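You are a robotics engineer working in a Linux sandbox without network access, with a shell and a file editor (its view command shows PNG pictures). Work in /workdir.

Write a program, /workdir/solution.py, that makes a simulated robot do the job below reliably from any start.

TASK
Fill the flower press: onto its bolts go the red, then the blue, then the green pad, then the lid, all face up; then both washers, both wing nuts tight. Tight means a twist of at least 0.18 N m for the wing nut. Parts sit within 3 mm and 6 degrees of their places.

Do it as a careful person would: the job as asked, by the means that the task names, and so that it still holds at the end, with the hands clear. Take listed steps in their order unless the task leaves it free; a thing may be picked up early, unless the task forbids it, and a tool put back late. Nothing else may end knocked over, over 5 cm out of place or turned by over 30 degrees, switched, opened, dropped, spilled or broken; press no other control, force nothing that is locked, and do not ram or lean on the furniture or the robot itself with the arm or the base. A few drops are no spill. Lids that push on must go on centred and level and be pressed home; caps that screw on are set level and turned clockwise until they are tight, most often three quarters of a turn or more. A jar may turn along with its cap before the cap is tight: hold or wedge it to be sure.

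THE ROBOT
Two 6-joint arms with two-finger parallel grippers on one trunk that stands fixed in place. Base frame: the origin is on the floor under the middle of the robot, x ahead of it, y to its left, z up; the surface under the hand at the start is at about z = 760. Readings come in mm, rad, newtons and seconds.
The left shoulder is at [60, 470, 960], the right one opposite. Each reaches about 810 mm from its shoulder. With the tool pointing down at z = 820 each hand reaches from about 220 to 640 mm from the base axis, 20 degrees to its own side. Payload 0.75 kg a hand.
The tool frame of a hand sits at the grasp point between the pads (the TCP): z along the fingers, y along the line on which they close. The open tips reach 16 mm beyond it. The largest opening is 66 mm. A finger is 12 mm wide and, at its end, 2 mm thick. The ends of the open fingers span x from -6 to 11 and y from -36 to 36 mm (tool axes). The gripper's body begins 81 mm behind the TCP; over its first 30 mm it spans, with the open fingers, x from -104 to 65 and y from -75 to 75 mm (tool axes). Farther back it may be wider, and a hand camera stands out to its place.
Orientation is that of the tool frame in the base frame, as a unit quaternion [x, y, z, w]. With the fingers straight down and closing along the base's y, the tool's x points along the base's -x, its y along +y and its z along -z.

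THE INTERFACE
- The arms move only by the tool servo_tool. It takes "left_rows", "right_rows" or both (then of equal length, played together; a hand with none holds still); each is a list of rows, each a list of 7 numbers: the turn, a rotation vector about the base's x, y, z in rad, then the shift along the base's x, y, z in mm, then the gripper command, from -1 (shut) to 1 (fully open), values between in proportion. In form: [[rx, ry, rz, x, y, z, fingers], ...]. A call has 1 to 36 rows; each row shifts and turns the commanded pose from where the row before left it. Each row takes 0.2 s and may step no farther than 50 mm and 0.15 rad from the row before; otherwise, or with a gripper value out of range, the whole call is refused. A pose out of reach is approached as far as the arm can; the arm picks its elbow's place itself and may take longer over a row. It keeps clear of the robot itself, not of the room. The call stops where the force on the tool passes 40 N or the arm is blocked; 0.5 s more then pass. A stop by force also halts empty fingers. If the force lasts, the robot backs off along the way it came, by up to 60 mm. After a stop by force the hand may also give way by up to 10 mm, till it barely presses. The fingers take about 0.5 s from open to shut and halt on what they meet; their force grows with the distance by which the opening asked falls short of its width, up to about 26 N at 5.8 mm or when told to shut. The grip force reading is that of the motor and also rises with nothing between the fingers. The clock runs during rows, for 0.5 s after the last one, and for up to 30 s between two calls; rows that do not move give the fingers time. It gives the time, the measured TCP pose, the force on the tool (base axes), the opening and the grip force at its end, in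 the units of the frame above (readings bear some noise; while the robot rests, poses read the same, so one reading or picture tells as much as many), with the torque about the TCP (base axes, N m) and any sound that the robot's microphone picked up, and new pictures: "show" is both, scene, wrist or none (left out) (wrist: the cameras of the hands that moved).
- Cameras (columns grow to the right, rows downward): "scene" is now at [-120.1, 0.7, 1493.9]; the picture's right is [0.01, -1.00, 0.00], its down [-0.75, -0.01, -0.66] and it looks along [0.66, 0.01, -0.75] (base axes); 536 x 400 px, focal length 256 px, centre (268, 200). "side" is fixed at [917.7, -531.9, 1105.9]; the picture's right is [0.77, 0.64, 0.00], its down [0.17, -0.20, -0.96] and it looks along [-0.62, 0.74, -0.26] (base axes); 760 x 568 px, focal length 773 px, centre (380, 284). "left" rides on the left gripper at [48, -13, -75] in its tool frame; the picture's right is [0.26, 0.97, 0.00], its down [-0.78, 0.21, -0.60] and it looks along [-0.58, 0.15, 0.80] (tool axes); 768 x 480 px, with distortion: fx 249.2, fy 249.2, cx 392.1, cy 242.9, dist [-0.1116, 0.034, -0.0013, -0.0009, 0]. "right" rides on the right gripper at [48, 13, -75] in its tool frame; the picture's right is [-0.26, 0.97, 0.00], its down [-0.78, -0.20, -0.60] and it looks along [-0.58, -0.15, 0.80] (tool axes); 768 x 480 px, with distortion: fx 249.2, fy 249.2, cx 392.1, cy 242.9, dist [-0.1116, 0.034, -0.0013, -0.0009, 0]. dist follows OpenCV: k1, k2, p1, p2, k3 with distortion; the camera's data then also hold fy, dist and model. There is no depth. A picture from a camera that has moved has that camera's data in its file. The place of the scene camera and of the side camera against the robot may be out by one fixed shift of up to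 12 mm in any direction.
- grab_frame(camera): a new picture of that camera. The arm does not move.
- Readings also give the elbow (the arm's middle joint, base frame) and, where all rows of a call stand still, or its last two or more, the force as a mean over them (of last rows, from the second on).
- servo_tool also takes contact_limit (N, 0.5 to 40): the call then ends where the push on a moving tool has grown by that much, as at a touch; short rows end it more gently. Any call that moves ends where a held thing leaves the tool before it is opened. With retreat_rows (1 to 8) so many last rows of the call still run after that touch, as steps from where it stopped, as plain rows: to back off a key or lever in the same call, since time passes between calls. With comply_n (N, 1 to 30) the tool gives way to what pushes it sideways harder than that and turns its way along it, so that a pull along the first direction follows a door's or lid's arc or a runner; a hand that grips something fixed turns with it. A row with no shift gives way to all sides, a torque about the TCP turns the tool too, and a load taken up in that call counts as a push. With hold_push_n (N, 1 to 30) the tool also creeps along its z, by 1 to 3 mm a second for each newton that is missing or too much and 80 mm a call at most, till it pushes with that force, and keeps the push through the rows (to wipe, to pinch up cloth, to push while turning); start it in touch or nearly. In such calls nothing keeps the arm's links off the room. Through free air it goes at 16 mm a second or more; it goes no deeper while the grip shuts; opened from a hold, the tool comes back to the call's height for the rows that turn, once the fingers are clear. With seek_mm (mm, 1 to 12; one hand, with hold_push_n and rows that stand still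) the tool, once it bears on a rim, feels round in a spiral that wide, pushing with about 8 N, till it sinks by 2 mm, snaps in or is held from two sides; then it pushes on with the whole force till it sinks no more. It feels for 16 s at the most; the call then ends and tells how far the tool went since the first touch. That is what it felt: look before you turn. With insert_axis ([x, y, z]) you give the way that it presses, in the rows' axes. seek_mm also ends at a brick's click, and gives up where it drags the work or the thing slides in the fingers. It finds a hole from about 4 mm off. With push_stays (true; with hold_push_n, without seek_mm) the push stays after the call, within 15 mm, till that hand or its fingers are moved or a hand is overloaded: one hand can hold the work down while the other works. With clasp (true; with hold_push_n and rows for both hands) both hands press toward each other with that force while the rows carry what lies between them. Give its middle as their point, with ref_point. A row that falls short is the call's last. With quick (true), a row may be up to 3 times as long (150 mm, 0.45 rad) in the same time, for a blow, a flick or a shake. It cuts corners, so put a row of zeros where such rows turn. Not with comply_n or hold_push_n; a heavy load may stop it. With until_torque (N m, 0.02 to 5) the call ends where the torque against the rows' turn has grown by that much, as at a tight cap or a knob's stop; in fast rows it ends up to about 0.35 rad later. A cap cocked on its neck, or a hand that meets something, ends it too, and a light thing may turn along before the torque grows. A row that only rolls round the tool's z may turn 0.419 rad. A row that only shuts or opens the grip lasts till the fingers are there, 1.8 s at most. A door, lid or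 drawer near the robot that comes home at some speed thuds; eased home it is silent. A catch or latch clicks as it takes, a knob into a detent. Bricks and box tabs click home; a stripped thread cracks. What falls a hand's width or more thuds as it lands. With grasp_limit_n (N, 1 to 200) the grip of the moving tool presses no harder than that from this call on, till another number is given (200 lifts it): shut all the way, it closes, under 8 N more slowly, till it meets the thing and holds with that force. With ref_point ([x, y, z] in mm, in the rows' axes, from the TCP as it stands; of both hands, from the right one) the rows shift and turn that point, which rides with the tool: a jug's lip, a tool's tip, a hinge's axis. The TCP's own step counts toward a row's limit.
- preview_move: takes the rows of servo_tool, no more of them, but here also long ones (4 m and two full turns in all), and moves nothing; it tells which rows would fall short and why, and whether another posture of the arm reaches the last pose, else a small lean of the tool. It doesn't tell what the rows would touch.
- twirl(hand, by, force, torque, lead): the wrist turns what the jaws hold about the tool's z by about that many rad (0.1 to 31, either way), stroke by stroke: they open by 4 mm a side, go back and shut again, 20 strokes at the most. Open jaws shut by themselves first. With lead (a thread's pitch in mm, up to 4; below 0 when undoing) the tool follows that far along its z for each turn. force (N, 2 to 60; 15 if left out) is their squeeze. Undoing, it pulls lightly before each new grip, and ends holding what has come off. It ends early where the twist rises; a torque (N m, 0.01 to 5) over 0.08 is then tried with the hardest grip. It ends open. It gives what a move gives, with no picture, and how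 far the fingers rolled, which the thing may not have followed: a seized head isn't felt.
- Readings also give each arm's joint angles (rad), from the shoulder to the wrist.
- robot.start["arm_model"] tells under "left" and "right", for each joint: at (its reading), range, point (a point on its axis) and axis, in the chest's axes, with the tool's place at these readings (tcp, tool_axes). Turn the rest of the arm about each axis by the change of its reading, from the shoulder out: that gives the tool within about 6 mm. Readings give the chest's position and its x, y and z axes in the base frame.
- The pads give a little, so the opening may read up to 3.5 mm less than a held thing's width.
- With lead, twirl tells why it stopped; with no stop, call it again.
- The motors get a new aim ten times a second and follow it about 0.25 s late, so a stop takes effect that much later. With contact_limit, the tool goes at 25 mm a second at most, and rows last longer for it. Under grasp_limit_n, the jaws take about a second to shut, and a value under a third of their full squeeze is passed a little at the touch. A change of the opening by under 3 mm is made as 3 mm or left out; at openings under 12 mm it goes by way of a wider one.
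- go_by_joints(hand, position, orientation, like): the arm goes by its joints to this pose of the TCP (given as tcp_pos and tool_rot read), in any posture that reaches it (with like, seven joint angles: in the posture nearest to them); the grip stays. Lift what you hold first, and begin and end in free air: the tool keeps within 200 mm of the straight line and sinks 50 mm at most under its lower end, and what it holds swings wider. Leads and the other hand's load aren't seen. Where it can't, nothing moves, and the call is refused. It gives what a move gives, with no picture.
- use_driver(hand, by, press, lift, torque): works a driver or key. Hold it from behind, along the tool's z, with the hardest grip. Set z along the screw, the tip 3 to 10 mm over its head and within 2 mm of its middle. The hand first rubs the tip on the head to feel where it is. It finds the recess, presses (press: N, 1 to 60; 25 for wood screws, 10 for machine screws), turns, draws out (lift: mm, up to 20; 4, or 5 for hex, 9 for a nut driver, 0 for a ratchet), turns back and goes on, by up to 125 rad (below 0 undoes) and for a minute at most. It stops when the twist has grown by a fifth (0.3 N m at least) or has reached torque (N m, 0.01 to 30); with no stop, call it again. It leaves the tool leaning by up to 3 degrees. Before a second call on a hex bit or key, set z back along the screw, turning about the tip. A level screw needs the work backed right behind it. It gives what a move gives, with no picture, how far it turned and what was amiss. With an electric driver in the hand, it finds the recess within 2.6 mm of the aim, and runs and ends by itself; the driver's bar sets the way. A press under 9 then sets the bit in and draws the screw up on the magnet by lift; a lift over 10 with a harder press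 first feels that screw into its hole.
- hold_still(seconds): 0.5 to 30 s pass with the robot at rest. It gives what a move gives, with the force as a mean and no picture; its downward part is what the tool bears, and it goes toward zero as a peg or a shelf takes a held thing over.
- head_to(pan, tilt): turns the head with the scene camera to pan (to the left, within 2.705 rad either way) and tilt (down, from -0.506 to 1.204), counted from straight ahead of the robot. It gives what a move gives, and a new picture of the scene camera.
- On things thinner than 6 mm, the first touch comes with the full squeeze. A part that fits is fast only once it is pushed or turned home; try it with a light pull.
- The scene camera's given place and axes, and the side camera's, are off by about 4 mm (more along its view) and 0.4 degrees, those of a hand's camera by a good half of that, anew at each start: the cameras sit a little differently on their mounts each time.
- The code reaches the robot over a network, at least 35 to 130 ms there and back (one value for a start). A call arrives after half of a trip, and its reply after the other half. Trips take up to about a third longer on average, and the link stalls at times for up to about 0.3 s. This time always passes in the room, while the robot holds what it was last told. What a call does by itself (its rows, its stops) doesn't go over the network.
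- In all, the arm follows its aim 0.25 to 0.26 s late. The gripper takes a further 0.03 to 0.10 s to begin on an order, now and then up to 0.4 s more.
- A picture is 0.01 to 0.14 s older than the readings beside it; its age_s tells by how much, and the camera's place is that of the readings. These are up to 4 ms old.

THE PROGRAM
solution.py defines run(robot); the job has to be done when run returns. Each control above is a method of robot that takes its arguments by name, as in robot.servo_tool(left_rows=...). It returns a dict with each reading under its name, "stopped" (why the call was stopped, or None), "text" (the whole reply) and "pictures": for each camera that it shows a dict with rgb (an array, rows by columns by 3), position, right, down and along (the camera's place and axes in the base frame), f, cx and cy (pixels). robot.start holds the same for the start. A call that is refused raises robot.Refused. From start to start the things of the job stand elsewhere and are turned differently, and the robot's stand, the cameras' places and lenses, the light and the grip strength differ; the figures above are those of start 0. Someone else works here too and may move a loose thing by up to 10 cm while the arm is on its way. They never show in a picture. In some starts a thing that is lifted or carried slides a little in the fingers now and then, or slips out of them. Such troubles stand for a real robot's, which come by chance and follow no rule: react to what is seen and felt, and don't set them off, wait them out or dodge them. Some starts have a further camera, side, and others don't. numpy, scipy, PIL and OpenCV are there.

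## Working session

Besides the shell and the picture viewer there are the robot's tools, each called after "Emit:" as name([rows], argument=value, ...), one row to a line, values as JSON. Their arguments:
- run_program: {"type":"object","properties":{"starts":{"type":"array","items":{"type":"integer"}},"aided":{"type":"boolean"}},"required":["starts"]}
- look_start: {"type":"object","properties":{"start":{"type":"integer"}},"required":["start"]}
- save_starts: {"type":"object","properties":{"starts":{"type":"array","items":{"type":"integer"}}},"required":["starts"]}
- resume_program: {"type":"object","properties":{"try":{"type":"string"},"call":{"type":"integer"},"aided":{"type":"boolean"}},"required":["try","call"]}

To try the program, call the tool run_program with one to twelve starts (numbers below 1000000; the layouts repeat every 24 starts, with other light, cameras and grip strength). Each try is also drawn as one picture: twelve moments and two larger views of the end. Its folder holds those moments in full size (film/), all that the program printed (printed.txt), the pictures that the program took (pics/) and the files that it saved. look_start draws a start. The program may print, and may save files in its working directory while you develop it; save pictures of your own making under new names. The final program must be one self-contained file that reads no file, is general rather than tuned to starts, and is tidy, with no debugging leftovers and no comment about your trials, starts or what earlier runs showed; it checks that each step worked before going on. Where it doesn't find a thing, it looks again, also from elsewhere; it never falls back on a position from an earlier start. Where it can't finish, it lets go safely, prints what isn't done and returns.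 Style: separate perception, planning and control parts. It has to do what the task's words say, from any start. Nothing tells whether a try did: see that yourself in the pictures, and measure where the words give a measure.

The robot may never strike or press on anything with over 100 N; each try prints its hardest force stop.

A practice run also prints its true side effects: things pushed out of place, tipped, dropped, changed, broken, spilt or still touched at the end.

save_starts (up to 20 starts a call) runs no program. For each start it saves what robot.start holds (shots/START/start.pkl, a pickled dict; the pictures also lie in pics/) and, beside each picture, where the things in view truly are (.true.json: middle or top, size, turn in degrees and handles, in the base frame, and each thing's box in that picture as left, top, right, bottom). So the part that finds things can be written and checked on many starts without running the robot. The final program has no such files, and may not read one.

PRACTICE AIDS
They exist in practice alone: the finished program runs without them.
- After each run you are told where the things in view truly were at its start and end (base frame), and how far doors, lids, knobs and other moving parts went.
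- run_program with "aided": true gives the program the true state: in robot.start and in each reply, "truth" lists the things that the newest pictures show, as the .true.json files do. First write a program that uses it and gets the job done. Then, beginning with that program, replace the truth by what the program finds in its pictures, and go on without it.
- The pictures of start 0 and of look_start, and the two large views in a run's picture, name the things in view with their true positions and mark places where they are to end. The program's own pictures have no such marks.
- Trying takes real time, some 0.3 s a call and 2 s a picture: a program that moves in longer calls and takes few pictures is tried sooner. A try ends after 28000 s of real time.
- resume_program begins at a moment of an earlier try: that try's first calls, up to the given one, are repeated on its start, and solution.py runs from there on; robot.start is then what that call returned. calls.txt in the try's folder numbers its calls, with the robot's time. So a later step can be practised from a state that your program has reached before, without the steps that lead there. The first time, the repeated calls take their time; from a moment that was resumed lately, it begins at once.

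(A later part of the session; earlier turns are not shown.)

```bash
cd /workdir; cat src/40_scene.py
```

```text
# ======================================================================================
# Perception 4: finding the parts and keeping track of them
# ======================================================================================

AREA_LOW, AREA_CELLS, AREA_CELL = np.array([190.0, -480.0]), (200, 320), 3.0
AREA = np.dstack([*np.meshgrid(*(low + AREA_CELL * np.arange(n) for low, n in zip(AREA_LOW, AREA_CELLS)), indexing="ij"),
                  np.full(AREA_CELLS, TABLE_Z)])
VIEW_PLAY = spread(0.6, 0.6, 0.004, 0.004)      # how well two views agree once the arms' errors are known

Match = namedtuple("Match", "support pose covariance")
NO_MATCH = Match(0.0, None, None)


def area_cells(points):
    index = ((points[:, :2] - AREA_LOW) / AREA_CELL).round().astype(int)
    return tuple(np.clip(index, 0, np.array(AREA_CELLS) - 1).T)


def gaps_to(points, obstacles):
    """About how far each point is from the nearest of the (shape, pose) pairs."""
    return np.min([shape.gap(apply(invert(T), points)) for shape, T in obstacles], 0)


def convincing(view, shape, sighting, blockers):
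    """Polished steel mirrors its surroundings, so its colour proves nothing."""
    return (sighting.support > shape.least_support and sighting.amount > 0.25 * shape.size
            and (shape.colour in (None, "steel") or view.colour_share(shape, sighting.pose, blockers) > 0.4))


class Scene:
    """The parts and the table. A part has no pose while it is lost, carried or built into the press."""

    def __init__(self, kinematics, cameras):
        self.estimator = Estimator(kinematics, cameras)
        self.press, self.lid = Part("press", Press()), Part("lid", Slab("wood"))
        self.pads = [Part(colour + " pad", Slab(colour)) for colour in ("red", "blue", "green")]
        self.washers = [Part("washer", Washer()) for _ in SIDES]
        self.nuts = [Part("wing nut", Nut()) for _ in SIDES]
        self.rack = None
        self.bare_votes, self.table = np.zeros(AREA_CELLS), np.ones(AREA_CELLS, bool)

    def forget(self):
        for part in self.known():
            part.lose(None)
        self.rack, self.bare_votes[:], self.table[:] = None, 0, True
        self.estimator.forget_arms()

    def known(self, but=None):
        parts = self.press, self.lid, *self.pads, *self.washers, *self.nuts
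        return [part for part in parts if part.pose is not None and part is not but]

    def things(self, but=None):
        return [(part.shape, part.pose) for part in self.known(but)]

    def obstacles(self, but=None):
        return self.things(but) + [(Stand(), np.eye(4))] + [(Rack(), self.rack)] * (self.rack is not None)

    def blockers(self, view, but=None):
        return self.things(but) + view.in_the_way

    # ---- The table

    def _area_plan(self, view, z, but=None):
        """Colours of the work area at the heights z, and which cells the view shows well and clear of known parts."""
        rgb, shown = view.plan(AREA_LOW, AREA_CELLS, AREA_CELL, z)
        shown &= flat_distance(AREA, view.eye) < 1.3 * (view.eye[2] - z)
        rays = (AREA + np.multiply.outer(z - TABLE_Z, UP))[shown] - view.eye
        shown[shown] = view.sees(view.eye + rays * (1 - 6 / rays[:, 2:]), self.blockers(view, but))
        return rgb / view.white, shown

    def note_table(self, view):
        rgb, shown = self._area_plan(view, TABLE_Z)
        bare = (rgb.min(2) > 0.55) & (rgb.min(2) > 0.8 * rgb.max(2))
        self.bare_votes += shown * np.where(bare, 1.0, -1.5)

    def distance_to_things(self, but=None):
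        return gaps_to(AREA.reshape(-1, 3) + UP * 5, self.obstacles(but)).reshape(AREA_CELLS)

    def _floor_heights(self):
        """For each cell of the area: the height of the table, or of the press or the rack on it."""
        heights, points = np.full(AREA_CELLS, TABLE_Z), AREA.reshape(-1, 3) + UP * 3
        for solid, T in ((Rack.solids[0], self.rack), (self.press.shape.stack, self.press.pose)):
            if T is not None:
                heights[gaps_to(points, [(solid, T)]).reshape(AREA_CELLS) < 0] = TABLE_Z + solid.depth[2]
        return heights

    def map_table(self, views):
        """Find the part of the table top that holds nothing but the things of the job."""
        for view in views:
            self.note_table(view)
        plain = ndimage.binary_opening((self.bare_votes > 0) | (self.distance_to_things() < 16), iterations=2)
        regions, _ = ndimage.label(plain)
        self.table = regions == regions[area_cells(self.press.middle[None])]

    def surface_under(self, point):
        """Height of the surface at a point, and whether a small part there might lean on something."""
        column = np.append(point[:2], 0) + np.outer(np.arange(TABLE_Z + 0.5, TABLE_Z + BOLT_TOP), UP)
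        gaps = gaps_to(column, [(shape, T) for shape, T in self.obstacles() if not shape.small])
        z = np.max(column[gaps < 0, 2] + 0.5, initial=TABLE_Z)
        return z, bool((gaps[column[:, 2] > z + 3] < np.minimum(column[column[:, 2] > z + 3, 2] - z - 1, 12)).any())

    # ---- Finding a part

    def _spots(self, views, part):
        """Places whose colour or contrast suits the part, the likeliest first."""
        shape, small = part.shape, part.shape.small
        z = self._floor_heights() + 7 if small else np.full(AREA_CELLS, TABLE_Z + shape.height + 6)
        total, count = np.zeros(AREA_CELLS), np.zeros(AREA_CELLS)
        for view in views:
            rgb, shown = self._area_plan(view, z, part)
            mass = likeness(shape.colour, rgb)
            if shape.colour == "steel":
                coarse = np.clip(rgb * 180, 0, 255).astype(np.uint8)
                around = cv2.medianBlur(coarse, 21).astype(float)
                mass *= ramp(np.abs(coarse - around).max(2) / (around.max(2) + 40), 0.04, 0.14)
            total += mass * shown
            count += shown
        mass, cells = total / (count + 0.1), shape.size / AREA_CELL
        if shape.colour == "wood":
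            mass = ndimage.grey_opening(mass, 5)
        merit = near = ndimage.gaussian_filter(mass, 0.17 * cells)
        peaks = (near == ndimage.maximum_filter(near, int(0.6 * cells))) & (near > 0.1)
        if small:
            ring = (circle(16)[:, :2] * 0.75 * cells).round().astype(int)
            merit = near / (0.12 + np.sort([np.roll(near, step, (0, 1)) for step in ring], 0)[-4:].mean(0))
        merit = merit * (0.2 + ndimage.binary_erosion(ndimage.binary_fill_holes(self.table), iterations=6))
        return np.column_stack([AREA[peaks][:, :2], z[peaks]])[np.argsort(-merit[peaks])]

    def _guesses(self, view, part, point, radius):
        """Poses, each with its covariance, in which the part might lie near the point."""
        shape = part.shape
        if part is self.press:
            floors, play = [TABLE_Z], 0
        elif self.rack is None:
            floors, play = [RACK_Z], 0
        elif isinstance(shape, Slab):
            floors, play = [TABLE_Z + 2, RACK_Z, RACK_Z + 12], spread(2, 6, 0.12, 0)
        else:
            z, leaning = self.surface_under(point)
            floors, play = [z], spread(0, 2, 0.15, 0) * leaning
        return [(T, shape.freedom(T) + play) for z in floors for T in match_poses(
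            view, shape, [shifted(T, np.append(point[:2], z)) for T in shape.rests()], radius, 3 + 3 * (part in self.nuts))]

    def _views_of(self, views, part, points):
        """The views that show most of these points, the nearest first."""
        showing = [view for view in views if view.sees(points, self.blockers(view, part)).mean() > 0.45
                   and np.linalg.norm(points.mean(0) - view.eye) < 380]
        return sorted(showing, key=lambda view: np.linalg.norm(points.mean(0) - view.eye) / view.sees(points).mean() ** 2)

    def _match(self, views, part, T, covariance):
        """Fit one pose to several views."""
        supports = []
        for view in views:
            blockers = self.blockers(view, part)
            sighting = best_sighting(view, part.shape, [T], covariance + VIEW_PLAY, blockers)
            if convincing(view, part.shape, sighting, blockers):
                rows, values = sighting.equations()
                S = rows @ (covariance + VIEW_PLAY) @ rows.T + np.eye(6)
                gain = np.linalg.solve(S, rows @ covariance).T
                T = nudged(T, gain @ (values + rows @ step_between(T, view.pose @ sighting.in_camera)))
                covariance = covariance - gain @ S @ gain.T
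                supports.append(sighting.support)
            elif not supports:
                break
            else:
                supports.append(min(sighting.support, 0.8 * part.shape.least_support))
        return Match(sum(supports) / (len(views) + 0.2), T, covariance)

    def _is_another(self, part, point):
        """Does a known part of the same colour lie at this point?"""
        return any(other.shape.colour == part.shape.colour and flat_distance(other.middle, point) < min(0.6 * part.shape.size, 35)
                   for other in self.known(part))

    def _best_match(self, views, part, point, radius, belief=()):
        """Look for the part near a point, also starting from the (pose, covariance) pairs in `belief`."""
        views = self._views_of(views, part, point + circle(12) * min(0.5 * part.shape.size, 50))[:4]
        matches = [self._match(views, part, *guess) for guess in belief if views]
        for first in range(len(views)):
            if all(match.support < part.shape.sure_support - 0.04 * first for match in matches):
                matches += [self._match(views[first:] + views[:first], part, *guess)
                            for guess in self._guesses(views[first], part, point, radius)]
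        return max((match for match in matches if not self._is_another(part, apply(match.pose, part.shape.middle))),
                   key=lambda match: match.support, default=NO_MATCH)

    def _accept(self, part, match, enough):
        if match.support > enough:
            self.estimator.put(part, match.pose, match.covariance + spread(0.8, 0, 0, 0.004))
        part.sure = match.support > enough
        return part.sure

    def identify(self, views, part, point):
        """Do these close views show the part near the point?"""
        shape, belief = part.shape, []
        if part.pose is not None:
            belief = [(part.pose, self.estimator.cov[part.slot, part.slot] + shape.freedom(part.pose))]
        part.lose(point)
        return self._accept(part, self._best_match(views, part, point, 10 + 0.4 * shape.size, belief),
                            (shape.least_support + shape.sure_support) / 2)

    def search(self, views, part):
        """Look for the part all over the views. Unless it is found beyond doubt, returns the likeliest spots."""
        spots = []
        for spot in [spot for spot in self._spots(views, part) if not self._is_another(part, spot)][:5]:
            match = self._best_match(views, part, spot, 0.45 * part.shape.size)
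            if self._accept(part, match, part.shape.sure_support):
                return []
            if match.support > part.shape.least_support + 0.04:
                spots.append((match.support, apply(match.pose, part.shape.middle)))
            else:
                spots.append((0, spot))
        return [spot for _, spot in sorted(spots, key=lambda entry: -entry[0])]

    # ---- Tracking in the newest view

    def _follow(self, view, part, shape, play):
        blockers = self.blockers(view, part)
        if view.expected_edges(shape, part.pose, blockers).weight.sum() < 0.25 * shape.size:
            return None
        doubt = self.estimator.doubt(part.pose[:3, 3], part) + spread(play, play / 2, play / 200, play / 100)
        guesses, sideways = [part.pose], np.sqrt(doubt[0, 0] + doubt[1, 1])
        vague = sideways > 2.5 and shape.colour
        if vague:
            turns = np.arange(-4, 5) * 5 / max(shape.size, 60)
            guesses += match_poses(view, shape, [nudged(part.pose, np.eye(6)[5] * a) for a in turns], 4 * sideways, 2)
        sighting = best_sighting(view, shape, guesses, doubt, blockers)
        if vague and sighting.support < shape.sure_support - 0.04:
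            return None
        return sighting if convincing(view, shape, sighting, blockers) else None

    def track(self, view, part):
        """Refine the part's pose; False if the view doesn't show it there."""
        sighting = self._follow(view, part, part.shape, 1.0)
        layered = part is self.press and part.shape.height > BASE_HEIGHT
        return bool(sighting) and self.estimator.absorb(part, sighting, 0.8 if layered else 0.08)

    def track_bolt(self, view, bolt):
        sighting = self._follow(view, self.press, bolt, 0.5)
        distance = np.linalg.norm(apply(self.press.pose, bolt.tip) - view.eye)     # from afar, its glints pass for edges
        return bool(sighting) and self.estimator.absorb(self.press, sighting, 0.15 + ramp(distance, 130, 180))

    def held_pose(self, view, shape, expected):
        """The pose of a held part in the tool's frame, or None, and whether it has slid from the expected one."""
        own = View(view.raw, view.camera, None, None)
        own.pose, own.clear = view.camera.mount, view.clear
        firm = best_sighting(own, shape, [expected], np.diag([0.8, 0.25, 0.6, 0.02, 0.03, 0.03]) ** 2)
        if firm.support < shape.least_support + 0.2:
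            pitch = 8 / shape.size
            starts = [nudged(expected, np.array([x, 0, z, 0, angle, 0]))
                      for x, z, angle in itertools.product((-4, 0, 4), (0, 3), (-2 * pitch, -pitch, 0, pitch, 2 * pitch))]
            loose = best_sighting(own, shape, starts, np.diag([3, 0.4, 2, 0.06, pitch, 0.06]) ** 2)
            if loose.support > max(firm.support + 0.12, 0.8 * shape.least_support):
                return loose.pose, True
        return (firm.pose if firm.support > 0.8 * shape.least_support else None), False

    # ---- The first look around, while the arms' errors are still unknown

    def _discover(self, view, part):
        shape, blockers = part.shape, self.blockers(view, part)
        for spot in self._spots([view], part)[:2]:
            for T, freedom in self._guesses(view, part, spot, 80):
                if view.colour_share(shape, T, blockers) < 0.4 or view.sees(apply(T, shape.face), blockers).mean() < 0.7:
                    continue
                sighting = best_sighting(view, shape, [T], self.estimator.doubt(T[:3, 3]) + freedom, blockers)
                if sighting.support > 0.58 and sighting.support_of("hole", "bolt") > 0.5:
                    found = level_pose(*sighting.pose[:2, 3], T[2, 3], yaw_of(sighting.pose))
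                    self.estimator.put(part, found, spread(50, 0.2, 0.002, 0.3))
                    if self.estimator.absorb(part, sighting):
                        return
                    part.pose = None

    def study(self, view):
        """Learn the arm's errors from the pads and the press in a view. Until the rack is placed, add new ones."""
        self.estimator.begin(view)
        marks = *self.pads, self.press
        known = [part for part in marks if part.pose is not None and np.linalg.norm(part.middle - view.eye) < 330]
        amounts = {part: view.expected_edges(part.shape, part.pose).weight.sum() for part in known}
        view.agreements = [self.track(view, part) for part in sorted(known, key=amounts.get, reverse=True) if amounts[part] > 90]
        for part in marks:
            if part.pose is None and self.rack is None:
                self._discover(view, part)
        return view

    def _pads_on(self, rack):
        return [pad for pad in self.pads if pad.pose is not None and flat_distance(apply(rack, Rack.places), pad.middle).min() < 8
                and abs(wrap(yaw_of(pad.pose) - yaw_of(rack), np.pi)) < 3 * DEG]

    def _place_rack(self, views):
        """Under as many pads as can be; where that leaves a choice, its edges decide."""
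        options = [level_pose(*apply(pad.pose, -place)[:2], TABLE_Z, yaw_of(pad.pose))
                   for pad in self.pads if pad.pose is not None for place in Rack.places]
        most = max(len(self._pads_on(T)) for T in options)
        self.rack = max((T for T in options if len(self._pads_on(T)) == most), key=lambda T: sum(
            sighting.support * sighting.amount
            for sighting in (Sighting(view, Rack(), T, T, spread(2, 0.5, 0.004, 0.01), self.blockers(view)) for view in views)))

    def restudy(self, views):
        """Go over the views afresh, now that the arms' errors are about known, with the press and the pads on the rack
        as marks of known height. Returns whether the views of each arm mostly agree."""
        for view in views:
            self.estimator.begin(view)
        self._place_rack(views[::3])
        self.estimator.doubt_arms()
        for side in SIDES:
            self.estimator.absorb_fingers(side, np.mean([view.raw for view in views if view.side == side], 0))
        marks = *self._pads_on(self.rack), self.press
        for part in self.known():
            if part in marks:
                z = TABLE_Z if part is self.press else RACK_Z
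                self.estimator.put(part, level_pose(*part.pose[:2, 3], z, yaw_of(part.pose)), spread(20, 0.15, 0.002, 0.1))
                part.sure = True
            else:
                part.lose(part.middle)
        for view in views:
            self.study(view)
        self.estimator.anchor(self.press)
        for view in views:
            self.estimator.begin(view)
        self._place_rack(views[::3])
        return all(np.mean([False] + [agrees for view in views if view.side == side for agrees in view.agreements]) > 0.55
                   for side in SIDES)
```

```bash
cd /workdir; cat src/50_control.py src/60_looking.py; cat dev/dry.py; cat dev/transplant.py dev/play.py
```

```text
# ======================================================================================
# Control 1: the arms
# ======================================================================================

MAX_ROWS = 36
WRIST_STIFFNESS = 10.0      # N m per rad

# What a hand carries: the part, its pose in the tool's frame, the grip, and the pose that it was taken from.
Load = namedtuple("Load", "part hold grip origin")


class JointLag:
    """Learns how far each soft joint stays off its command: sag under gravity, and friction."""

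    def __init__(self):
        # Per joint: constant part, part per gravity lever, half width of the friction band.
        self.terms = np.array([[0, 0, 3], [-7, 6.7, 6], [5, 0, 5], [0, 6, 3], [1, 5, 3.5], [0, 0, 3]]) * 1e-3
        spread = np.array([[2, 0, 1], [6, 2, 1.5], [6, 2, 2], [2, 3, 1], [2, 3, 1], [2, 0, 1]]) * 1e-3
        self.cov = np.array([np.diag(s ** 2) for s in spread])

    @staticmethod
    def _features(lever, direction):
        loaded = 1 + np.array([0, 0.5, 0, 0, 0, 0]) * np.abs(lever)
        return np.stack([np.ones(6), lever, -direction * loaded], 1)

    def predict(self, lever, direction):
        return (self._features(lever, direction) * self.terms).sum(1)

    def learn(self, lever, direction, lag, travel):
        self.cov[:, 0, 0] += (0.0004 + min(0.01 * travel, 0.003)) ** 2
        for j, f in enumerate(self._features(lever, direction)):
            if direction[j]:
                gain = self.cov[j] @ f / (f @ self.cov[j] @ f + 0.002 ** 2)
                self.terms[j] += gain * np.clip(lag[j] - f @ self.terms[j], -0.015, 0.015)
                self.cov[j] -= np.outer(gain, f @ self.cov[j])
        self.terms[:, 2] = np.maximum(self.terms[:, 2], 0.001)


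class Arm:
    """Moves one arm along joint paths, making up for sag and friction."""

    JUMP = np.array([1.0, 2.2, 2.2, 1.5, 1.5, 1.5]) * 1e-3      # scatter of a joint once it is moved at all

    def __init__(self, robot, side, on_reply):
        self.robot, self.side, self.on_reply = robot, side, on_reply
        self.kin = Kinematics(robot.start, side)
        self.lag = JointLag()
        self.fingers = FULL_OPENING
        self.read(robot.start)
        self.aim, self.adrift = self.q.copy(), True
        self.load, self.holds_press = None, False

    def read(self, reply):
        """Merge the coarse joint readings with the finer reading of the tool."""
        q = np.array(reply[self.side + "_joint angles"])[JOINTS]
        read = pose(reply[self.side + "_tcp_pos"], Rotation.from_quat(reply[self.side + "_tool_rot"]).as_matrix())
        weight = 1 / np.array([0.17, 0.17, 0.17, 0.0008, 0.0008, 0.0008])
        J = self.kin.jacobian(q, self.kin.tool(q)[:3, 3]) * weight[:, None]
        error = step_between(self.kin.read_tool(q), read) * weight
        self.q = q + np.linalg.solve(J.T @ J + np.eye(6) / 0.0006 ** 2, J.T @ error)
        self.opening = reply[self.side + "_opening"]
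        self.force = np.array(reply[self.side + "_force"])
        self.torque = np.array(reply[self.side + "_wrist_torque"])

    @property
    def tool(self):
        return self.kin.tool(self.q)

    @property
    def wrist(self):
        """The last joint's angle, anticlockwise for a hand that points down."""
        return self.kin.sense * self.q[5]

    @property
    def twist(self):
        """The clockwise torque of the last joint in N m, from how far it trails its command."""
        return WRIST_STIFFNESS * self.kin.sense * (self.q[5] - self.aim[5])

    def _lever(self, q):
        return -self.kin.jacobian(q, apply(self.kin.tool(q), (0, 0, -110)))[2] / 100

    def command_for(self, q, direction=np.zeros(6)):
        return q - self.lag.predict(self._lever(q), direction)

    def reset_aim(self):
        """Rows are steps from the robot's own commanded pose. When that is in doubt, give the arm an absolute aim."""
        aim = self.command_for(self.q)
        T = self.kin.read_tool(aim)
        with contextlib.suppress(self.robot.Refused):
            self.on_reply(self.robot.go_by_joints(
                hand=self.side, position=T[:3, 3].tolist(), like=np.insert(aim, 2, 0).tolist(),
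                orientation=Rotation.from_matrix(T[:3, :3]).as_quat().tolist()))
            self.aim, self.adrift = aim, False

    def send(self, aims, fingers=None):
        """Command one row per aim, or several for a long step."""
        rows, last = [], self.kin.read_tool(self.aim)
        for aim, opening in zip(aims, np.broadcast_to(self.fingers if fingers is None else fingers, len(aims))):
            T = self.kin.read_tool(aim)
            step, last, self.fingers = step_between(last, T), T, opening
            pieces = int(max(np.linalg.norm(step[:3]) / 48, np.linalg.norm(step[3:]) / 0.148)) + 1
            rows += [np.roll(step / pieces, 3).tolist() + [float(np.clip(2 * opening / FULL_OPENING - 1, -1, 1))]] * pieces
        for first in range(0, len(rows), MAX_ROWS):
            reply = self.robot.servo_tool(**{self.side + "_rows": rows[first:first + MAX_ROWS]})
            self.on_reply(reply)
            if reply["stopped"]:
                self.aim, self.adrift = self.command_for(self.q), True
                raise Setback(reply["stopped"])
        self.aim = aims[-1]

    def follow(self, path, learn=True, rest=True):
        """Go through one joint vector per row, then centre the command in the friction band."""
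        direction, mark, aims = np.zeros(6), self.q.copy(), []
        for q in path:
            moved = np.abs(q - mark) > 0.0004
            direction, mark = np.where(moved, np.sign(q - mark), direction), np.where(moved, q, mark)
            aims.append(self.command_for(q, direction))
        travel = np.abs(path[-1] - self.q).max()
        self.send(aims + ([aims[-1], aims[-1], self.command_for(path[-1])] if rest else []))
        self.adrift |= np.abs(self.q - path[-1]).max() > 0.035 and learn
        if learn and not self.adrift:
            self.lag.learn(self._lever(self.q), direction, self.q - aims[-1], travel)

    def _eased(self, qs, speed):
        tools = [self.kin.tool(q) for q in qs]
        steps = np.array([step_between(a, b) for a, b in zip(tools, tools[1:])])
        lengths = np.maximum.reduce([np.linalg.norm(steps[:, :3], axis=1), 260 * np.linalg.norm(steps[:, 3:], axis=1),
                                     np.abs(np.diff(qs, axis=0) * [500, 400, 300, 230, 230, 230]).max(1)])
        along = np.concatenate([[0], np.cumsum(lengths + 1e-6)])
        share = [1.0]
        while max(share) * along[-1] > 0.2 * speed:
            n = len(share) + 1
            share = np.minimum(np.minimum(np.arange(1, n + 1), np.arange(n, 0, -1)), 4) ** 1.5
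            share = share / share.sum()
        return list(np.stack([np.interp(np.cumsum(share) * along[-1], along, qs[:, j]) for j in range(6)], 1))

    def glide(self, *legs, speed=150.0, learn=True):
        """Ease through each list of joint waypoints in turn, at up to `speed` mm a second."""
        path = [self.q]
        for leg in legs:
            path += self._eased(np.array([path[-1], *leg]), speed)
        self.follow(path[1:], learn)

    def correction(self, target, point, tolerance):
        """Joints that bring `point` of the tool nearest to its target, leaving alone those that gain too little."""
        at = self.tool @ pose(point)
        error = step_between(at, target @ pose(point)) / tolerance
        J = self.kin.jacobian(self.q, at[:3, 3]) / np.asarray(tolerance)[:, None]
        scatter = (J ** 2).sum(0) * self.JUMP ** 2
        best, least = np.zeros(6), error @ error
        for used in itertools.product((0.0, 1.0), repeat=6):
            A = J * used
            change = np.linalg.solve(A.T @ A + np.eye(6) / 0.3 ** 2, A.T @ error)
            cost = np.sum((A @ change - error) ** 2) + scatter @ used
            if cost < least:
                best, least = change, cost
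        return self.q + best

    def miss(self, target, point):
        return step_between(self.tool @ pose(point), target @ pose(point))

    def settle(self, target, point, slide, lift, spin=0.015, tries=6):
        """Correct until `point` of the tool is that near to where the target pose puts it. Returns how far off it stays."""
        tolerance = np.array([slide, slide, lift, 0.015, 0.015, spin])
        for _ in range(tries):
            q = self.correction(target, point, tolerance)
            if (np.abs(self.miss(target, point)) < tolerance).all() or np.array_equal(q, self.q):
                break
            self.glide([q], speed=40)
        return np.linalg.norm(self.miss(target, point)[:3])

    def shoulder_arc(self, point):
        """How a point of the tool shifts, and the joints that do it, as the shoulder alone raises it by 1 mm."""
        shift = self.kin.jacobian(self.q, apply(self.tool, point))[:3, 1]
        return shift / shift[2], np.eye(6)[1] / shift[2]

    def bear_down(self, distance):
        """Aim lower with the shoulder alone, so that the other joints stay put in their friction."""
        self.glide([self.q - self.shoulder_arc(FINGERTIP)[1] * distance], speed=12, learn=False)

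    def open_to(self, opening):
        if abs(opening - self.fingers) > 1:
            self.send([self.aim] * 4, np.linspace(self.opening, opening, 4)[[0, 1, 3, 3]])

    def shut_on(self, widths):
        """Shut gently, then hard. Returns whether the opening has come to rest in the range `widths`."""
        self.send([self.aim] * 6, np.append(np.linspace(self.opening, widths[0], 5)[1:], [0, 0]))
        return self.holds(widths)

    def holds(self, widths):
        return widths[0] < self.opening < widths[1]


# ======================================================================================
# Control 2: moving about and looking
# ======================================================================================

PARK = {side: pose((250, 430 * sign, 1000), hand_axes(-10 * DEG * sign)) for side, sign in OUTWARD.items()}
SWEEP = {"left": [(330, 190), (330, 0), (470, 30), (470, 220), (620, 230), (620, 40)],
         "right": [(330, -30), (330, -230), (470, -260), (470, -80), (600, -120), (600, -280)]}


class Lookout:
    """Moves the hands through free air and finds things with their cameras."""

    def __init__(self, robot):
        self.robot = robot
        self.arms = {side: Arm(robot, side, self._read) for side in SIDES}
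        self.cameras = {side: HandCamera(robot.start, side) for side in SIDES}
        self.scene = Scene({side: arm.kin for side, arm in self.arms.items()}, self.cameras)
        self.planner = Planner(self.scene, self.arms)

    def _read(self, reply):
        for arm in self.arms.values():
            arm.read(reply)

    def pause(self):
        self._read(self.robot.hold_still(seconds=0.5))

    def _take_route(self, arm, tool, floor):
        if arm.adrift:
            arm.reset_aim()
        arm.glide(*self.planner.route(arm, tool, floor), speed=120 if arm.load else 180)

    def park(self, arm):
        if flat_distance(arm.tool[:3, 3], PARK[arm.side][:3, 3]) > 60:
            self._take_route(arm, PARK[arm.side], OVERHEAD)

    def travel(self, arm, tool, floor=0.0):
        if not self.planner.other(arm).holds_press:
            self.park(self.planner.other(arm))
        self._take_route(arm, tool, floor)

    def go_straight(self, arm, tool, speed=60, learn=True):
        arm.glide(self.planner.line(arm, arm.tool, tool), speed=speed, learn=learn)

    def look(self, arm):
        self.pause()
        raw = self.robot.grab_frame(camera=arm.side)["pictures"][arm.side]["rgb"]
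        in_the_way = [self.planner.other_hand(arm)]
        if arm.load:
            in_the_way.append((arm.load.part.shape, arm.tool @ arm.load.hold))
        view = View(raw, self.cameras[arm.side], arm.q, arm.opening, in_the_way)
        self.scene.estimator.begin(view)
        return view

    def views_from(self, arm, tools):
        for tool in tools:
            if tool is not None:
                self.travel(arm, tool, OVERHEAD)
                arm.open_to(FULL_OPENING)
                yield self.look(arm)

    # ---- The whole table

    def sweep(self, arm, variant):
        """Views of the arm's half of the table; each variant looks from other places."""
        shift = 35 * circle(5)[variant % 5] * bool(variant)
        axes = hand_axes(-25 * DEG * OUTWARD[arm.side] * (variant % 4))
        return self.views_from(arm, (self.planner.viewpoint(arm, self.cameras[arm.side], shift + (*point, TABLE_Z), 240, axes)
                                     for point in SWEEP[arm.side]))

    def _twisted_views(self, arm):
        """Views of a pad and of the press with the wrist turned and bent every way, which tell its errors apart."""
        scene, sign = self.scene, OUTWARD[arm.side]
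        pad = min(scene.known(scene.press), key=lambda part: flat_distance(part.middle, (scene.press.middle + arm.kin.shoulder) / 2))
        for part, azimuth, lean, roll in ((pad, -120, 0, 0), (pad, -120, 25, -90), (pad, 50, 25, 30), (pad, 50, 0, 0),
                                          (scene.press, -20, 30, 0)):
            axes = hand_axes(azimuth * sign * DEG, lean * DEG, roll * sign * DEG)
            yield from self.views_from(arm, [self.planner.viewpoint(arm, self.cameras[arm.side], part.middle, 195, axes)])

    def survey(self, variant):
        """Learn the errors of both arms and find the parts."""
        scene, views = self.scene, []
        scene.forget()
        for side in SIDES:
            scene.estimator.absorb_fingers(side, self.robot.start["pictures"][side]["rgb"])
        left, right = self.arms.values()
        for arm in (left, right):
            views += map(scene.study, self.sweep(arm, variant))
        if scene.press.pose is None or len(scene.known()) < 2:
            raise Setback("the press or the pads are not in sight")
        for arm in (right, left):
            views += map(scene.study, self._twisted_views(arm))
        if not scene.restudy(views):
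            raise Setback("the views don't agree")
        scene.map_table(views)
        for part in (*scene.pads, scene.lid, *scene.washers, *scene.nuts):
            if not part.sure:
                self._examine_spots(views, part, 2)
        scene.map_table([])

    # ---- One part

    def inspect(self, part, point):
        """Three close views of a place."""
        for arm in sorted(self.arms.values(), key=lambda arm: flat_distance(point, arm.kin.shoulder)
                          + 0.3 * flat_distance(point, arm.tool[:3, 3])):
            tools = self.planner.close_viewpoints(arm, self.cameras[arm.side], part, point)[:3]
            if tools and not arm.holds_press:
                return list(self.views_from(arm, sorted(tools, key=lambda T: arm.kin.solve(T)[5] * np.sign(-arm.q[5]))))
        return []

    def _examine_spots(self, views, part, count):
        """Search the views; unless that is conclusive, look closely at the likeliest spots."""
        for spot in self.scene.search(views, part)[:count]:
            if self.scene.identify(self.inspect(part, spot), part, spot):
                break
        return part.sure

    def locate(self, part):
        """Make sure of the part's place: where it was, then near there, then all over the table."""
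        if part.sure:
            return
        point = part.trail if part.pose is None else part.middle
        if point is not None:
            views = self.inspect(part, point)
            if self.scene.identify(views, part, point) or self._examine_spots(views, part, 1):
                return
        for variant in (1, 2):
            views = [view for arm in self.arms.values() if not arm.holds_press for view in self.sweep(arm, variant)]
            if self._examine_spots(views, part, 3):
                return
        raise Setback("the %s is not in sight" % part.name)
exec(open('/workdir/dev/core.py').read())
import json,traceback
class Rob:
    Refused=KeyboardInterrupt
    def __init__(s,d): s.start=d
ST=pickle.load(open('/workdir/shots/0/start.pkl','rb'))
if 'arm_model' not in ST: ST=Replay('011_start1/').L[0][2]
def send(s,aims,fingers=None):
    s.q=s.aim=np.array(aims[-1]); CNT[0]+=1; CNT[1]+=len(aims)
    if fingers is not None: s.opening=s.fingers=float(np.ravel(fingers)[-1])
def shut(s,w): s.opening=w[0]+3; s.fingers=0; return True
Arm.reset_aim=lambda s:None; Arm.send=send; Arm.shut_on=shut; Arm.command_for=lambda s,q,d=0:q; JointLag.learn=lambda *a:None
def look(s,arm): CNT[2]+=1
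Lookout.look=look; Scene.track=lambda *a:True; Scene.track_bolt=lambda *a:True; Scene.held_pose=lambda *a:(None,False)
def locate(s,part):
    if part.sure: return
    assert s.inspect(part,part.middle)
    if tilt_of(part.pose)<35*DEG and part.shape.small and part.pose[2,3]<785: part.pose=level_pose(*part.pose[:2,3],s.scene.surface_under(part.middle)[0],yaw_of(part.pose))
    part.sure=True
Lookout.locate=locate
_tn=Hands.turn_nut
def tn(s,arm,nut,seat): _tn(s,arm,nut,seat); return nut.pose[2,3]<seat+5
Hands.turn_nut=tn
_p=Hands.pick
def pick(s,move):
    part,gf,g=move.part,move.grips_for,move.grip; T=move.goal@invert(part.pose)@g.tool; ln=lambda T:round(-np.arcsin(T[2,0])/DEG)
    OUT.append('%s:%s %.1f l%d/%d'%(move.arm.side[0].upper(),part.name[:2]+getattr(gf,'__name__','p')[0],move.cost,ln(g.tool),ln(T))+(' t%d>%d,%d'%(tilt_of(move.goal)/DEG+.5,*move.goal[:2,3]) if part.name in('wing nut','press') and gf is not hub_grips else ''))
    _p(s,move)
Hands.pick=pick
import os
if os.environ.get('DBG'):
    _r=Planner.relay
    def relay(s,part,user):
        r=_r(s,part,user)
        if r: return r
        else:
            if not OUT or 'DBG' not in OUT[-1]:
                m='DBG 9 at %s yaw %d'%(part.middle.round(),yaw_of(part.pose)/DEG)
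                for a in s.arms.values():
                    for gf in (span_grips,axis_grips) if tilt_of(part.pose)>.6 else (upright_grips,):
                        gs=[g for g in gf(part) if s.strain(a,g.tool)<99]; m+='\n   %s %s reach %d free %s'%(a.side,gf.__name__,len(gs),[round(-np.arcsin(g.tool[2,0])/DEG) for g in gs if s.crowding(a,g.tool,g.opening,part)<99][:12])
                    m+=str([(p[:2].tolist(),round(float(c),1)) for p,c in s.free_spots(part,a,user)])
                OUT.append(m)
    Planner.relay=relay
    _h=Job._hold_press_for
    def h(s,w,b):
        try: _h(s,w,b)
        except Setback:
            P=s.planner; a=P.other(w); G=P.press_goals(w,b,s.home); gs=press_grips(s.press,b)
            print('goals',len(G),[(g.pose[:2,3].round().tolist(),round(float(g.cost),1)) for g in G[:4]],'grips',[(round(apply(invert(s.press.pose),g.tool[:3,3])[0]),round(-np.arcsin(g.tool[2,0])/DEG),round(float(P.strain(a,g.tool)),1),round(float(P.crowding(a,g.tool,66,s.press)),1),round(a.kin.slack(g.tool)),a.kin.solve(g.tool,0) is not None and (a.kin.solve(g.tool,0)/DEG).round().tolist()) for g in gs],file=sys.stderr); raise SystemExit
    Job._hold_press_for=h
JIT=float(sys.argv[1])
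for n in map(int,sys.argv[2:]):
    CNT=[0,0,0]; OUT=[]; seen=[]; rng=np.random.default_rng(n)
    for f in glob.glob(f'/workdir/shots/{n%24}/pics/*.true.json'):
        for x in json.load(open(f))['things']:
            x.pop('box',None)
            if x not in seen and 'size' in x: seen.append(x)
    def survey(job):
        sc=job.scene; b=[t for t in seen if t['name']=='drying board'][0]; sc.rack=level_pose(*b['centre'][:2],760,(b['yaw']%180)*DEG)
        sc.table=(AREA[...,0]>b['centre'][0]-90)&(AREA[...,1]<b['centre'][1]+232)
        seen.append({'name':'thick washer','centre':[450,-70,763],'yaw':0,'tilt':0})
        for p in (*sc.pads,sc.press,sc.lid,*sc.washers,*sc.nuts):
            t=[t for t in seen if TN.get(t['name'])==p.name][0]; seen.remove(t); c=np.array(t['centre'],float)
            if JIT and p.shape.small:
                for _ in range(99):
                    d=c+circle(50)[rng.integers(50)]*rng.uniform(0,JIT); i=area_cells(d[None])
                    if sc.distance_to_things()[i]>22 and d[1]<b['centre'][1]+215 and d[0]<660 and d[0]>b['centre'][0]-60: c=d; break
            if p.name=='wing nut': T=shifted(p.shape.resting(t['yaw']*DEG+np.pi*FLIP,t['tilt']*DEG),[*c[:2],760])
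            else: T=level_pose(*c[:2],760 if p.shape.small or p is sc.press else c[2]-p.shape.height//2,(t['yaw']%180)*DEG)
            sc.estimator.put(p,T,spread(1,1,.01,.01)); p.sure=True
    Job.survey=survey; FLIP=n//24%2
    t0=time.time()
    import io,contextlib
    o=io.StringIO()
    with contextlib.redirect_stdout(o): run(Rob(ST))
    msg=sorted(set(l for l in o.getvalue().split('\n') if 'Setback' in l))
    print(n,'%.0fs'%(time.time()-t0),CNT,' | '.join(x for x in OUT if float(x.split()[1])>1.2 or 't' in x[6:]) if not JIT or msg else len(OUT),*msg,flush=True)
"transplant(RUN,AT,robot) -> namespace of the present src with .job in the state of that run after call AT"
import os,glob
def transplant(RUN,AT,robot):
    cwd=os.getcwd(); O={'RUN':RUN,'__name__':'old'}
    exec(open('/workdir/dev/play.py').read(),O); O['play'](AT); os.chdir(cwd)
    N={'__name__':'new'}
    exec(''.join(open(f).read() for f in sorted(glob.glob('/workdir/src/*.py'))+['/workdir/dev/logwrap.py','/workdir/dev/trace.py']),N)
    job=N['job']=O['job']; seen=set()
    def walk(o):
        if id(o) in seen: return
        seen.add(id(o))
        if isinstance(o,dict): [walk(v) for v in o.values()]
        elif isinstance(o,(list,tuple)): [walk(v) for v in o]
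        elif type(o).__module__=='old' and type(o).__name__ in N:
            o.__class__=N[type(o).__name__]; walk(o.__dict__)
    walk(job)
    N['PB']=O['PB']
    for k in ('draw','save','tile'): N[k]=O[k]
    r=N['_G']['log']=N['_Log'](robot) if robot else O['PB']
    job.hands.robot=r
    for a in job.arms.values(): a.robot=r
    N['robot']=r
    return N
"exec this with RUN set: loads the run's own solution; play(upto) replays it"
import sys,time; sys.path.insert(0,'/workdir/dev')
from rl import *
import os; os.chdir('/tmp')
exec(compile(open(f'/workdir/runs/{RUN}/solution.py').read(),f'/workdir/runs/{RUN}/solution.py','exec'))
_s=open('/workdir/dev/core.py').read(); exec(_s[_s.index('def draw'):_s.index('def calibrated')]); exec(_s[_s.index('TN='):_s.index('def toest')])
class Stop(BaseException): pass
class Playback:
    class Refused(Exception): pass
    def __init__(s,upto):
        s.L=load(RUN+'/',False); s.start=s.L[0][2]; s.n=1; s.upto=upto; s.truth=None
        for p in s.start['pictures'].values(): dec(p)
    def __getattr__(s,name):
        def g(**kw):
            if s.n>min(s.upto,len(s.L)-1): raise Stop
            n,k,d=s.L[s.n]; assert n==name,(s.n,n,name); s.n+=1
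            if 'refused' in d: raise s.Refused(d['refused'])
            if d.get('truth'): s.truth=d['truth']
            return {**d,'pictures':{c:dec(dict(p)) for c,p in d['pictures'].items()}}
        return g
_ji=Job.__init__
def _j(s,r):
    global job; job=s; _ji(s,r)
Job.__init__=_j
def play(upto=1e9,quiet=True):
    global PB,_say
    if quiet: _say=lambda *a:None
    PB=Playback(upto)
    try: run(PB)
    except Stop: pass
```

```bash
cd /workdir; cat dev/trace.py dev/logwrap.py; ls runs | tail -20; for r in runs/025_*/; do echo $r; grep -i "pick" $r/trace.txt | grep -v press | head -7 | cut -c1-90 | tail -4; done
```

```text
import time as _time
np.set_printoptions(precision=2,suppress=True,linewidth=200)
_G={'log':None,'t':0,'d':0}
def _ps(T):
    return 'None' if T is None else '(%.1f %.1f %.1f y%.1f t%.1f)'%(*T[:3,3],yaw_of(T)/DEG,tilt_of(T)/DEG)
def _say(*a): print('%4d %5.0f %s'%(_G['log'].n-1,_G['t'],' '*_G['d'])+' '.join(str(x) for x in a),flush=True,file=_G.get('f'))
def _tr(cls,name,before=None,after=None):
    f=getattr(cls,name)
    def g(s,*a,**k):
        if before: _say(name,before(s,*a,**k)); _G['d']+=1
        try: r=f(s,*a,**k)
        finally: _G['d']-=bool(before)
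        if after:
            m=after(s,r,*a,**k)
            if m: _say(name,'->',m)
        return r
    setattr(cls,name,g)
_ln=lambda T:round(-np.arcsin(T[2,0])/DEG)
def _rd(s,r,reply): _G['t']=reply.get('clock',0)
_tr(Lookout,'_read',None,_rd)
_tr(Lookout,'survey',lambda s,v:v,lambda s,r,v:'\n'+'\n'.join('      %s %s %s'%(p.name,_ps(p.pose),p.sure) for p in s.scene.known())+'\n'+'\n'.join('      %s %s'%(a.kin.offsets/DEG,a.kin.stand) for a in s.arms.values()))
_tr(Lookout,'inspect',lambda s,p,pt:'%s %s'%(p.name,pt))
_tr(Scene,'_accept',None,lambda s,r,p,m,e:'%s %s %.2f %s'%(p.name,r,m.support,_ps(m.pose)))
_tr(Scene,'_follow',None,lambda s,r,v,p,sh,pl:s.bare_votes.any() and '%s %s %s'%(p.name,type(sh).__name__,r and '%.2f n%.0f d%s'%(r.support,r.amount,step_between(p.pose,r.pose)*[1,1,1,57,57,57])))
_tr(Estimator,'absorb',None,lambda s,r,p,*a:not r and _G['t']>150 and p.name+' REJECTED')
_tr(Scene,'held_pose',None,lambda s,r,v,sh,e:'None' if r[0] is None else '%s %s'%(step_between(e,r[0])*[1,1,1,57,57,57],r[1]))
_tr(Hands,'pick',lambda s,m:'%s %s %s %s c%.1f lean %d/%d goal %s'%(m.arm.side,m.part.name,_ps(m.part.pose),getattr(m.grips_for,'__name__','press'),m.cost,_ln(m.grip.tool),_ln(m.goal@invert(m.part.pose)@m.grip.tool),_ps(m.goal)))
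_tr(Hands,'_lower_around',None,lambda s,r,a,g:'miss %s'%(a.miss(g.tool,FINGERTIP)*[1,1,1,57,57,57]))
_tr(Arm,'shut_on',None,lambda s,r,w:'%s %.1f'%(r,s.opening))
_tr(Hands,'_touch_down',None,lambda s,r,a,t,*k:'landing %s miss %s F%s'%(r[:2],a.miss(t,a.load.hold[:3,3])*[1,1,1,57,57,57],a.force))
_tr(Hands,'depth_on',None,lambda s,r,*a:'%.1f'%r)
_tr(Arm,'reset_aim',None,lambda s,r:'%s %s'%(s.side,s.adrift))
_tr(Hands,'let_go',lambda s,a:_ps(a.tool@a.load.hold))
_tr(Hands,'_turn',None,lambda s,r,a,t,hub,*k:'%s wrist %.0f tq %.2f twist %.2f open %.1f z %.1f hub %.1f'%(r,a.wrist/DEG,a.torque[2],a.twist,a.opening,(a.tool@a.load.hold)[2,3],hub[2]))
_tr(Hands,'hold_press',None,lambda s,r,*a:_ps(s.scene.press.pose))
_print=print
def print(*a,**k):
    _print(*a,**k)
    if 'file' not in k and 'f' in _G: _say('!!',*a)
_persist=persist
def persist(robot,hands,name,step):
    _say('==',name,'cpu %.0f'%_time.process_time()); return _persist(robot,hands,name,step)
_run=run
def run(robot):
    _G['log']=robot if type(robot).__name__=='Playback' else _Log(robot)
    if _G['log'] is not robot: _G['f']=open('trace.txt','w')
    _run(_G['log']); _say('end cpu %.0f'%_time.process_time())

import pickle as _pk, cv2 as _cv
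class _Log:
    def __init__(s, robot):
        s._r=robot; s.Refused=robot.Refused; s.start=robot.start; s._f=open('log.pkl','wb'); s.n=0; s.truth=robot.start.get('truth')
        s._put('start',{},robot.start)
    def _put(s,name,kw,r):
        d=dict(r); d['text']=d.get('text','')[:260]
        if 'truth' in r: s.truth=r['truth']
        d['pictures']={c:{**{k:v for k,v in p.items() if k!='rgb'},'png':_cv.imencode('.png',p['rgb'],[_cv.IMWRITE_PNG_COMPRESSION,1])[1]} for c,p in r.get('pictures',{}).items()}
        _pk.dump((name,kw,d),s._f); s._f.flush(); s.n+=1
    def __getattr__(s,name):
        f=getattr(s._r,name)
        def g(**kw):
            try: r=f(**kw)
            except s.Refused as e: s._put(name,kw,{'refused':str(e)}); raise
            s._put(name,kw,r); return r
        return g
023_start4
024_start0
024_start4
025_start25
025_start26
025_start27
025_start32
025_start36
025_start37
025_start39
025_start40
025_start42
025_start44
026_start42
027_start42
028_start42
029_start42
030_start42
031_start42
032_start25
runs/025_start25/
 171   349 pick left lid (365.3 -93.4 770.5 y98.7 t6.2) slab_grips c0.5 lean 19/25 goal (4
 204   404 pick left washer (476.3 247.8 760.0 y0.0 t0.0) upright_grips c0.1 lean 0/0 goal
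 247   474 pick right washer (447.8 -60.8 760.0 y0.0 t0.0) upright_grips c0.7 lean 20/20 g
 288   546 pick left wing nut (482.2 256.3 766.5 y158.2 t90.2) span_grips c1.1 lean -35/46
runs/025_start26/
 236   482 pick right lid (499.8 -203.5 760.5 y96.2 t0.1) slab_grips c2.3 lean 40/40 goal 
 330   648 pick right lid (499.8 -203.4 760.5 y96.6 t0.5) slab_grips c2.2 lean 40/40 goal 
 381   748 pick right lid (498.5 -203.4 760.3 y97.5 t0.3) slab_grips c2.2 lean 40/40 goal 
 426   840 pick right lid (496.9 -202.4 760.2 y98.0 t0.3) slab_grips c2.1 lean 40/40 goal 
runs/025_start27/
 190   380 pick right lid (437.0 -61.0 767.3 y0.8 t3.4) slab_grips c2.4 lean 37/40 goal (4
 241   484 pick right lid (437.5 -62.4 767.5 y-0.3 t3.3) slab_grips c2.2 lean 37/40 goal (
 291   588 pick right lid (440.3 -62.2 767.3 y0.7 t3.4) slab_grips c2.3 lean 37/40 goal (4
 339   694 pick right lid (441.6 -63.1 767.2 y-178.5 t3.4) slab_grips c2.3 lean 37/40 goal
runs/025_start32/
 169   362 pick right lid (421.4 -191.3 766.5 y93.0 t4.4) slab_grips c1.8 lean 36/40 goal 
 203   426 pick left washer (498.9 195.0 760.0 y-0.0 t0.0) upright_grips c0.1 lean 0/0 goa
 269   532 pick right washer (493.2 -71.7 760.0 y0.0 t0.0) upright_grips c0.5 lean 20/20 g
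 304   591 pick left wing nut (610.4 65.9 766.4 y-53.5 t90.9) axis_grips c12.9 lean -30/-3
runs/025_start36/
 193   397 pick left lid (458.5 -34.3 767.6 y-2.5 t9.5) slab_grips c0.7 lean 28/30 goal (4
 227   454 pick left washer (471.5 220.6 760.0 y0.0 t0.0) upright_grips c0.1 lean 0/0 goal
 261   506 pick right washer (467.9 -166.2 760.1 y-0.0 t0.0) upright_grips c1.0 lean 28/28
 297   568 pick left wing nut (537.1 208.2 766.5 y-43.9 t90.2) span_grips c4.4 lean -10/53
runs/025_start37/
 185   395 pick left green pad (342.1 178.8 773.1 y87.7 t0.1) slab_grips c0.4 lean 20/20 g
 223   466 pick right lid (411.9 -38.3 772.6 y87.7 t0.4) slab_grips c1.6 lean 35/35 goal (
 257   530 pick right washer (483.7 -67.5 760.0 y0.0 t0.0) upright_grips c4.3 lean 20/20 g
 286   590 pick left washer (347.8 69.2 766.2 y0.1 t0.2) upright_grips c0.1 lean 0/0 goal 
runs/025_start39/
 225   478 pick right lid (491.3 -189.4 759.6 y177.9 t0.2) slab_grips c3.4 lean 40/40 goal
 305   614 pick left washer (506.9 202.2 760.0 y0.0 t0.0) upright_grips c0.1 lean 10/10 go
 344   681 pick right washer (389.8 -175.6 760.0 y-0.0 t0.0) upright_grips c0.8 lean -20/-
 400   799 pick left wing nut (660.0 235.4 766.5 y-169.6 t90.4) axis_grips c8.4 lean 30/30
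runs/025_start40/
 186   420 pick left lid (348.5 -80.1 771.7 y91.2 t7.9) slab_grips c0.5 lean 17/25 goal (4
 214   465 pick left washer (450.8 217.8 760.0 y0.0 t0.0) upright_grips c0.0 lean 0/0 goal
 247   515 pick right washer (473.0 -169.8 760.0 y-0.0 t0.0) upright_grips c0.5 lean 20/20
 280   573 pick left wing nut (467.0 282.4 766.7 y98.8 t90.8) span_grips c1.4 lean -35/46 
runs/025_start42/
 175   370 pick left lid (362.6 -69.2 772.6 y90.1 t0.4) slab_grips c0.2 lean 20/20 goal (4
 207   421 pick left washer (450.6 193.3 760.0 y0.0 t0.0) upright_grips c0.0 lean 0/0 goal
 240   471 pick right washer (402.4 -205.1 760.0 y-0.0 t0.0) upright_grips c0.5 lean 20/20
 278   534 pick left wing nut (591.5 -3.9 766.7 y153.3 t89.3) axis_grips c10.4 lean 35/35 
runs/025_start44/
 185   400 pick left lid (389.4 -132.2 767.8 y89.2 t5.3) slab_grips c2.2 lean 35/40 goal (
 231   496 pick left lid (389.4 -132.9 767.9 y88.8 t5.3) slab_grips c2.3 lean 35/40 goal (
 282   599 pick right lid (390.5 -133.9 767.9 y87.9 t5.3) slab_grips c2.5 lean 35/40 goal 
 334   711 pick right lid (392.7 -134.9 767.6 y88.1 t5.1) slab_grips c2.5 lean 35/40 goal 
```

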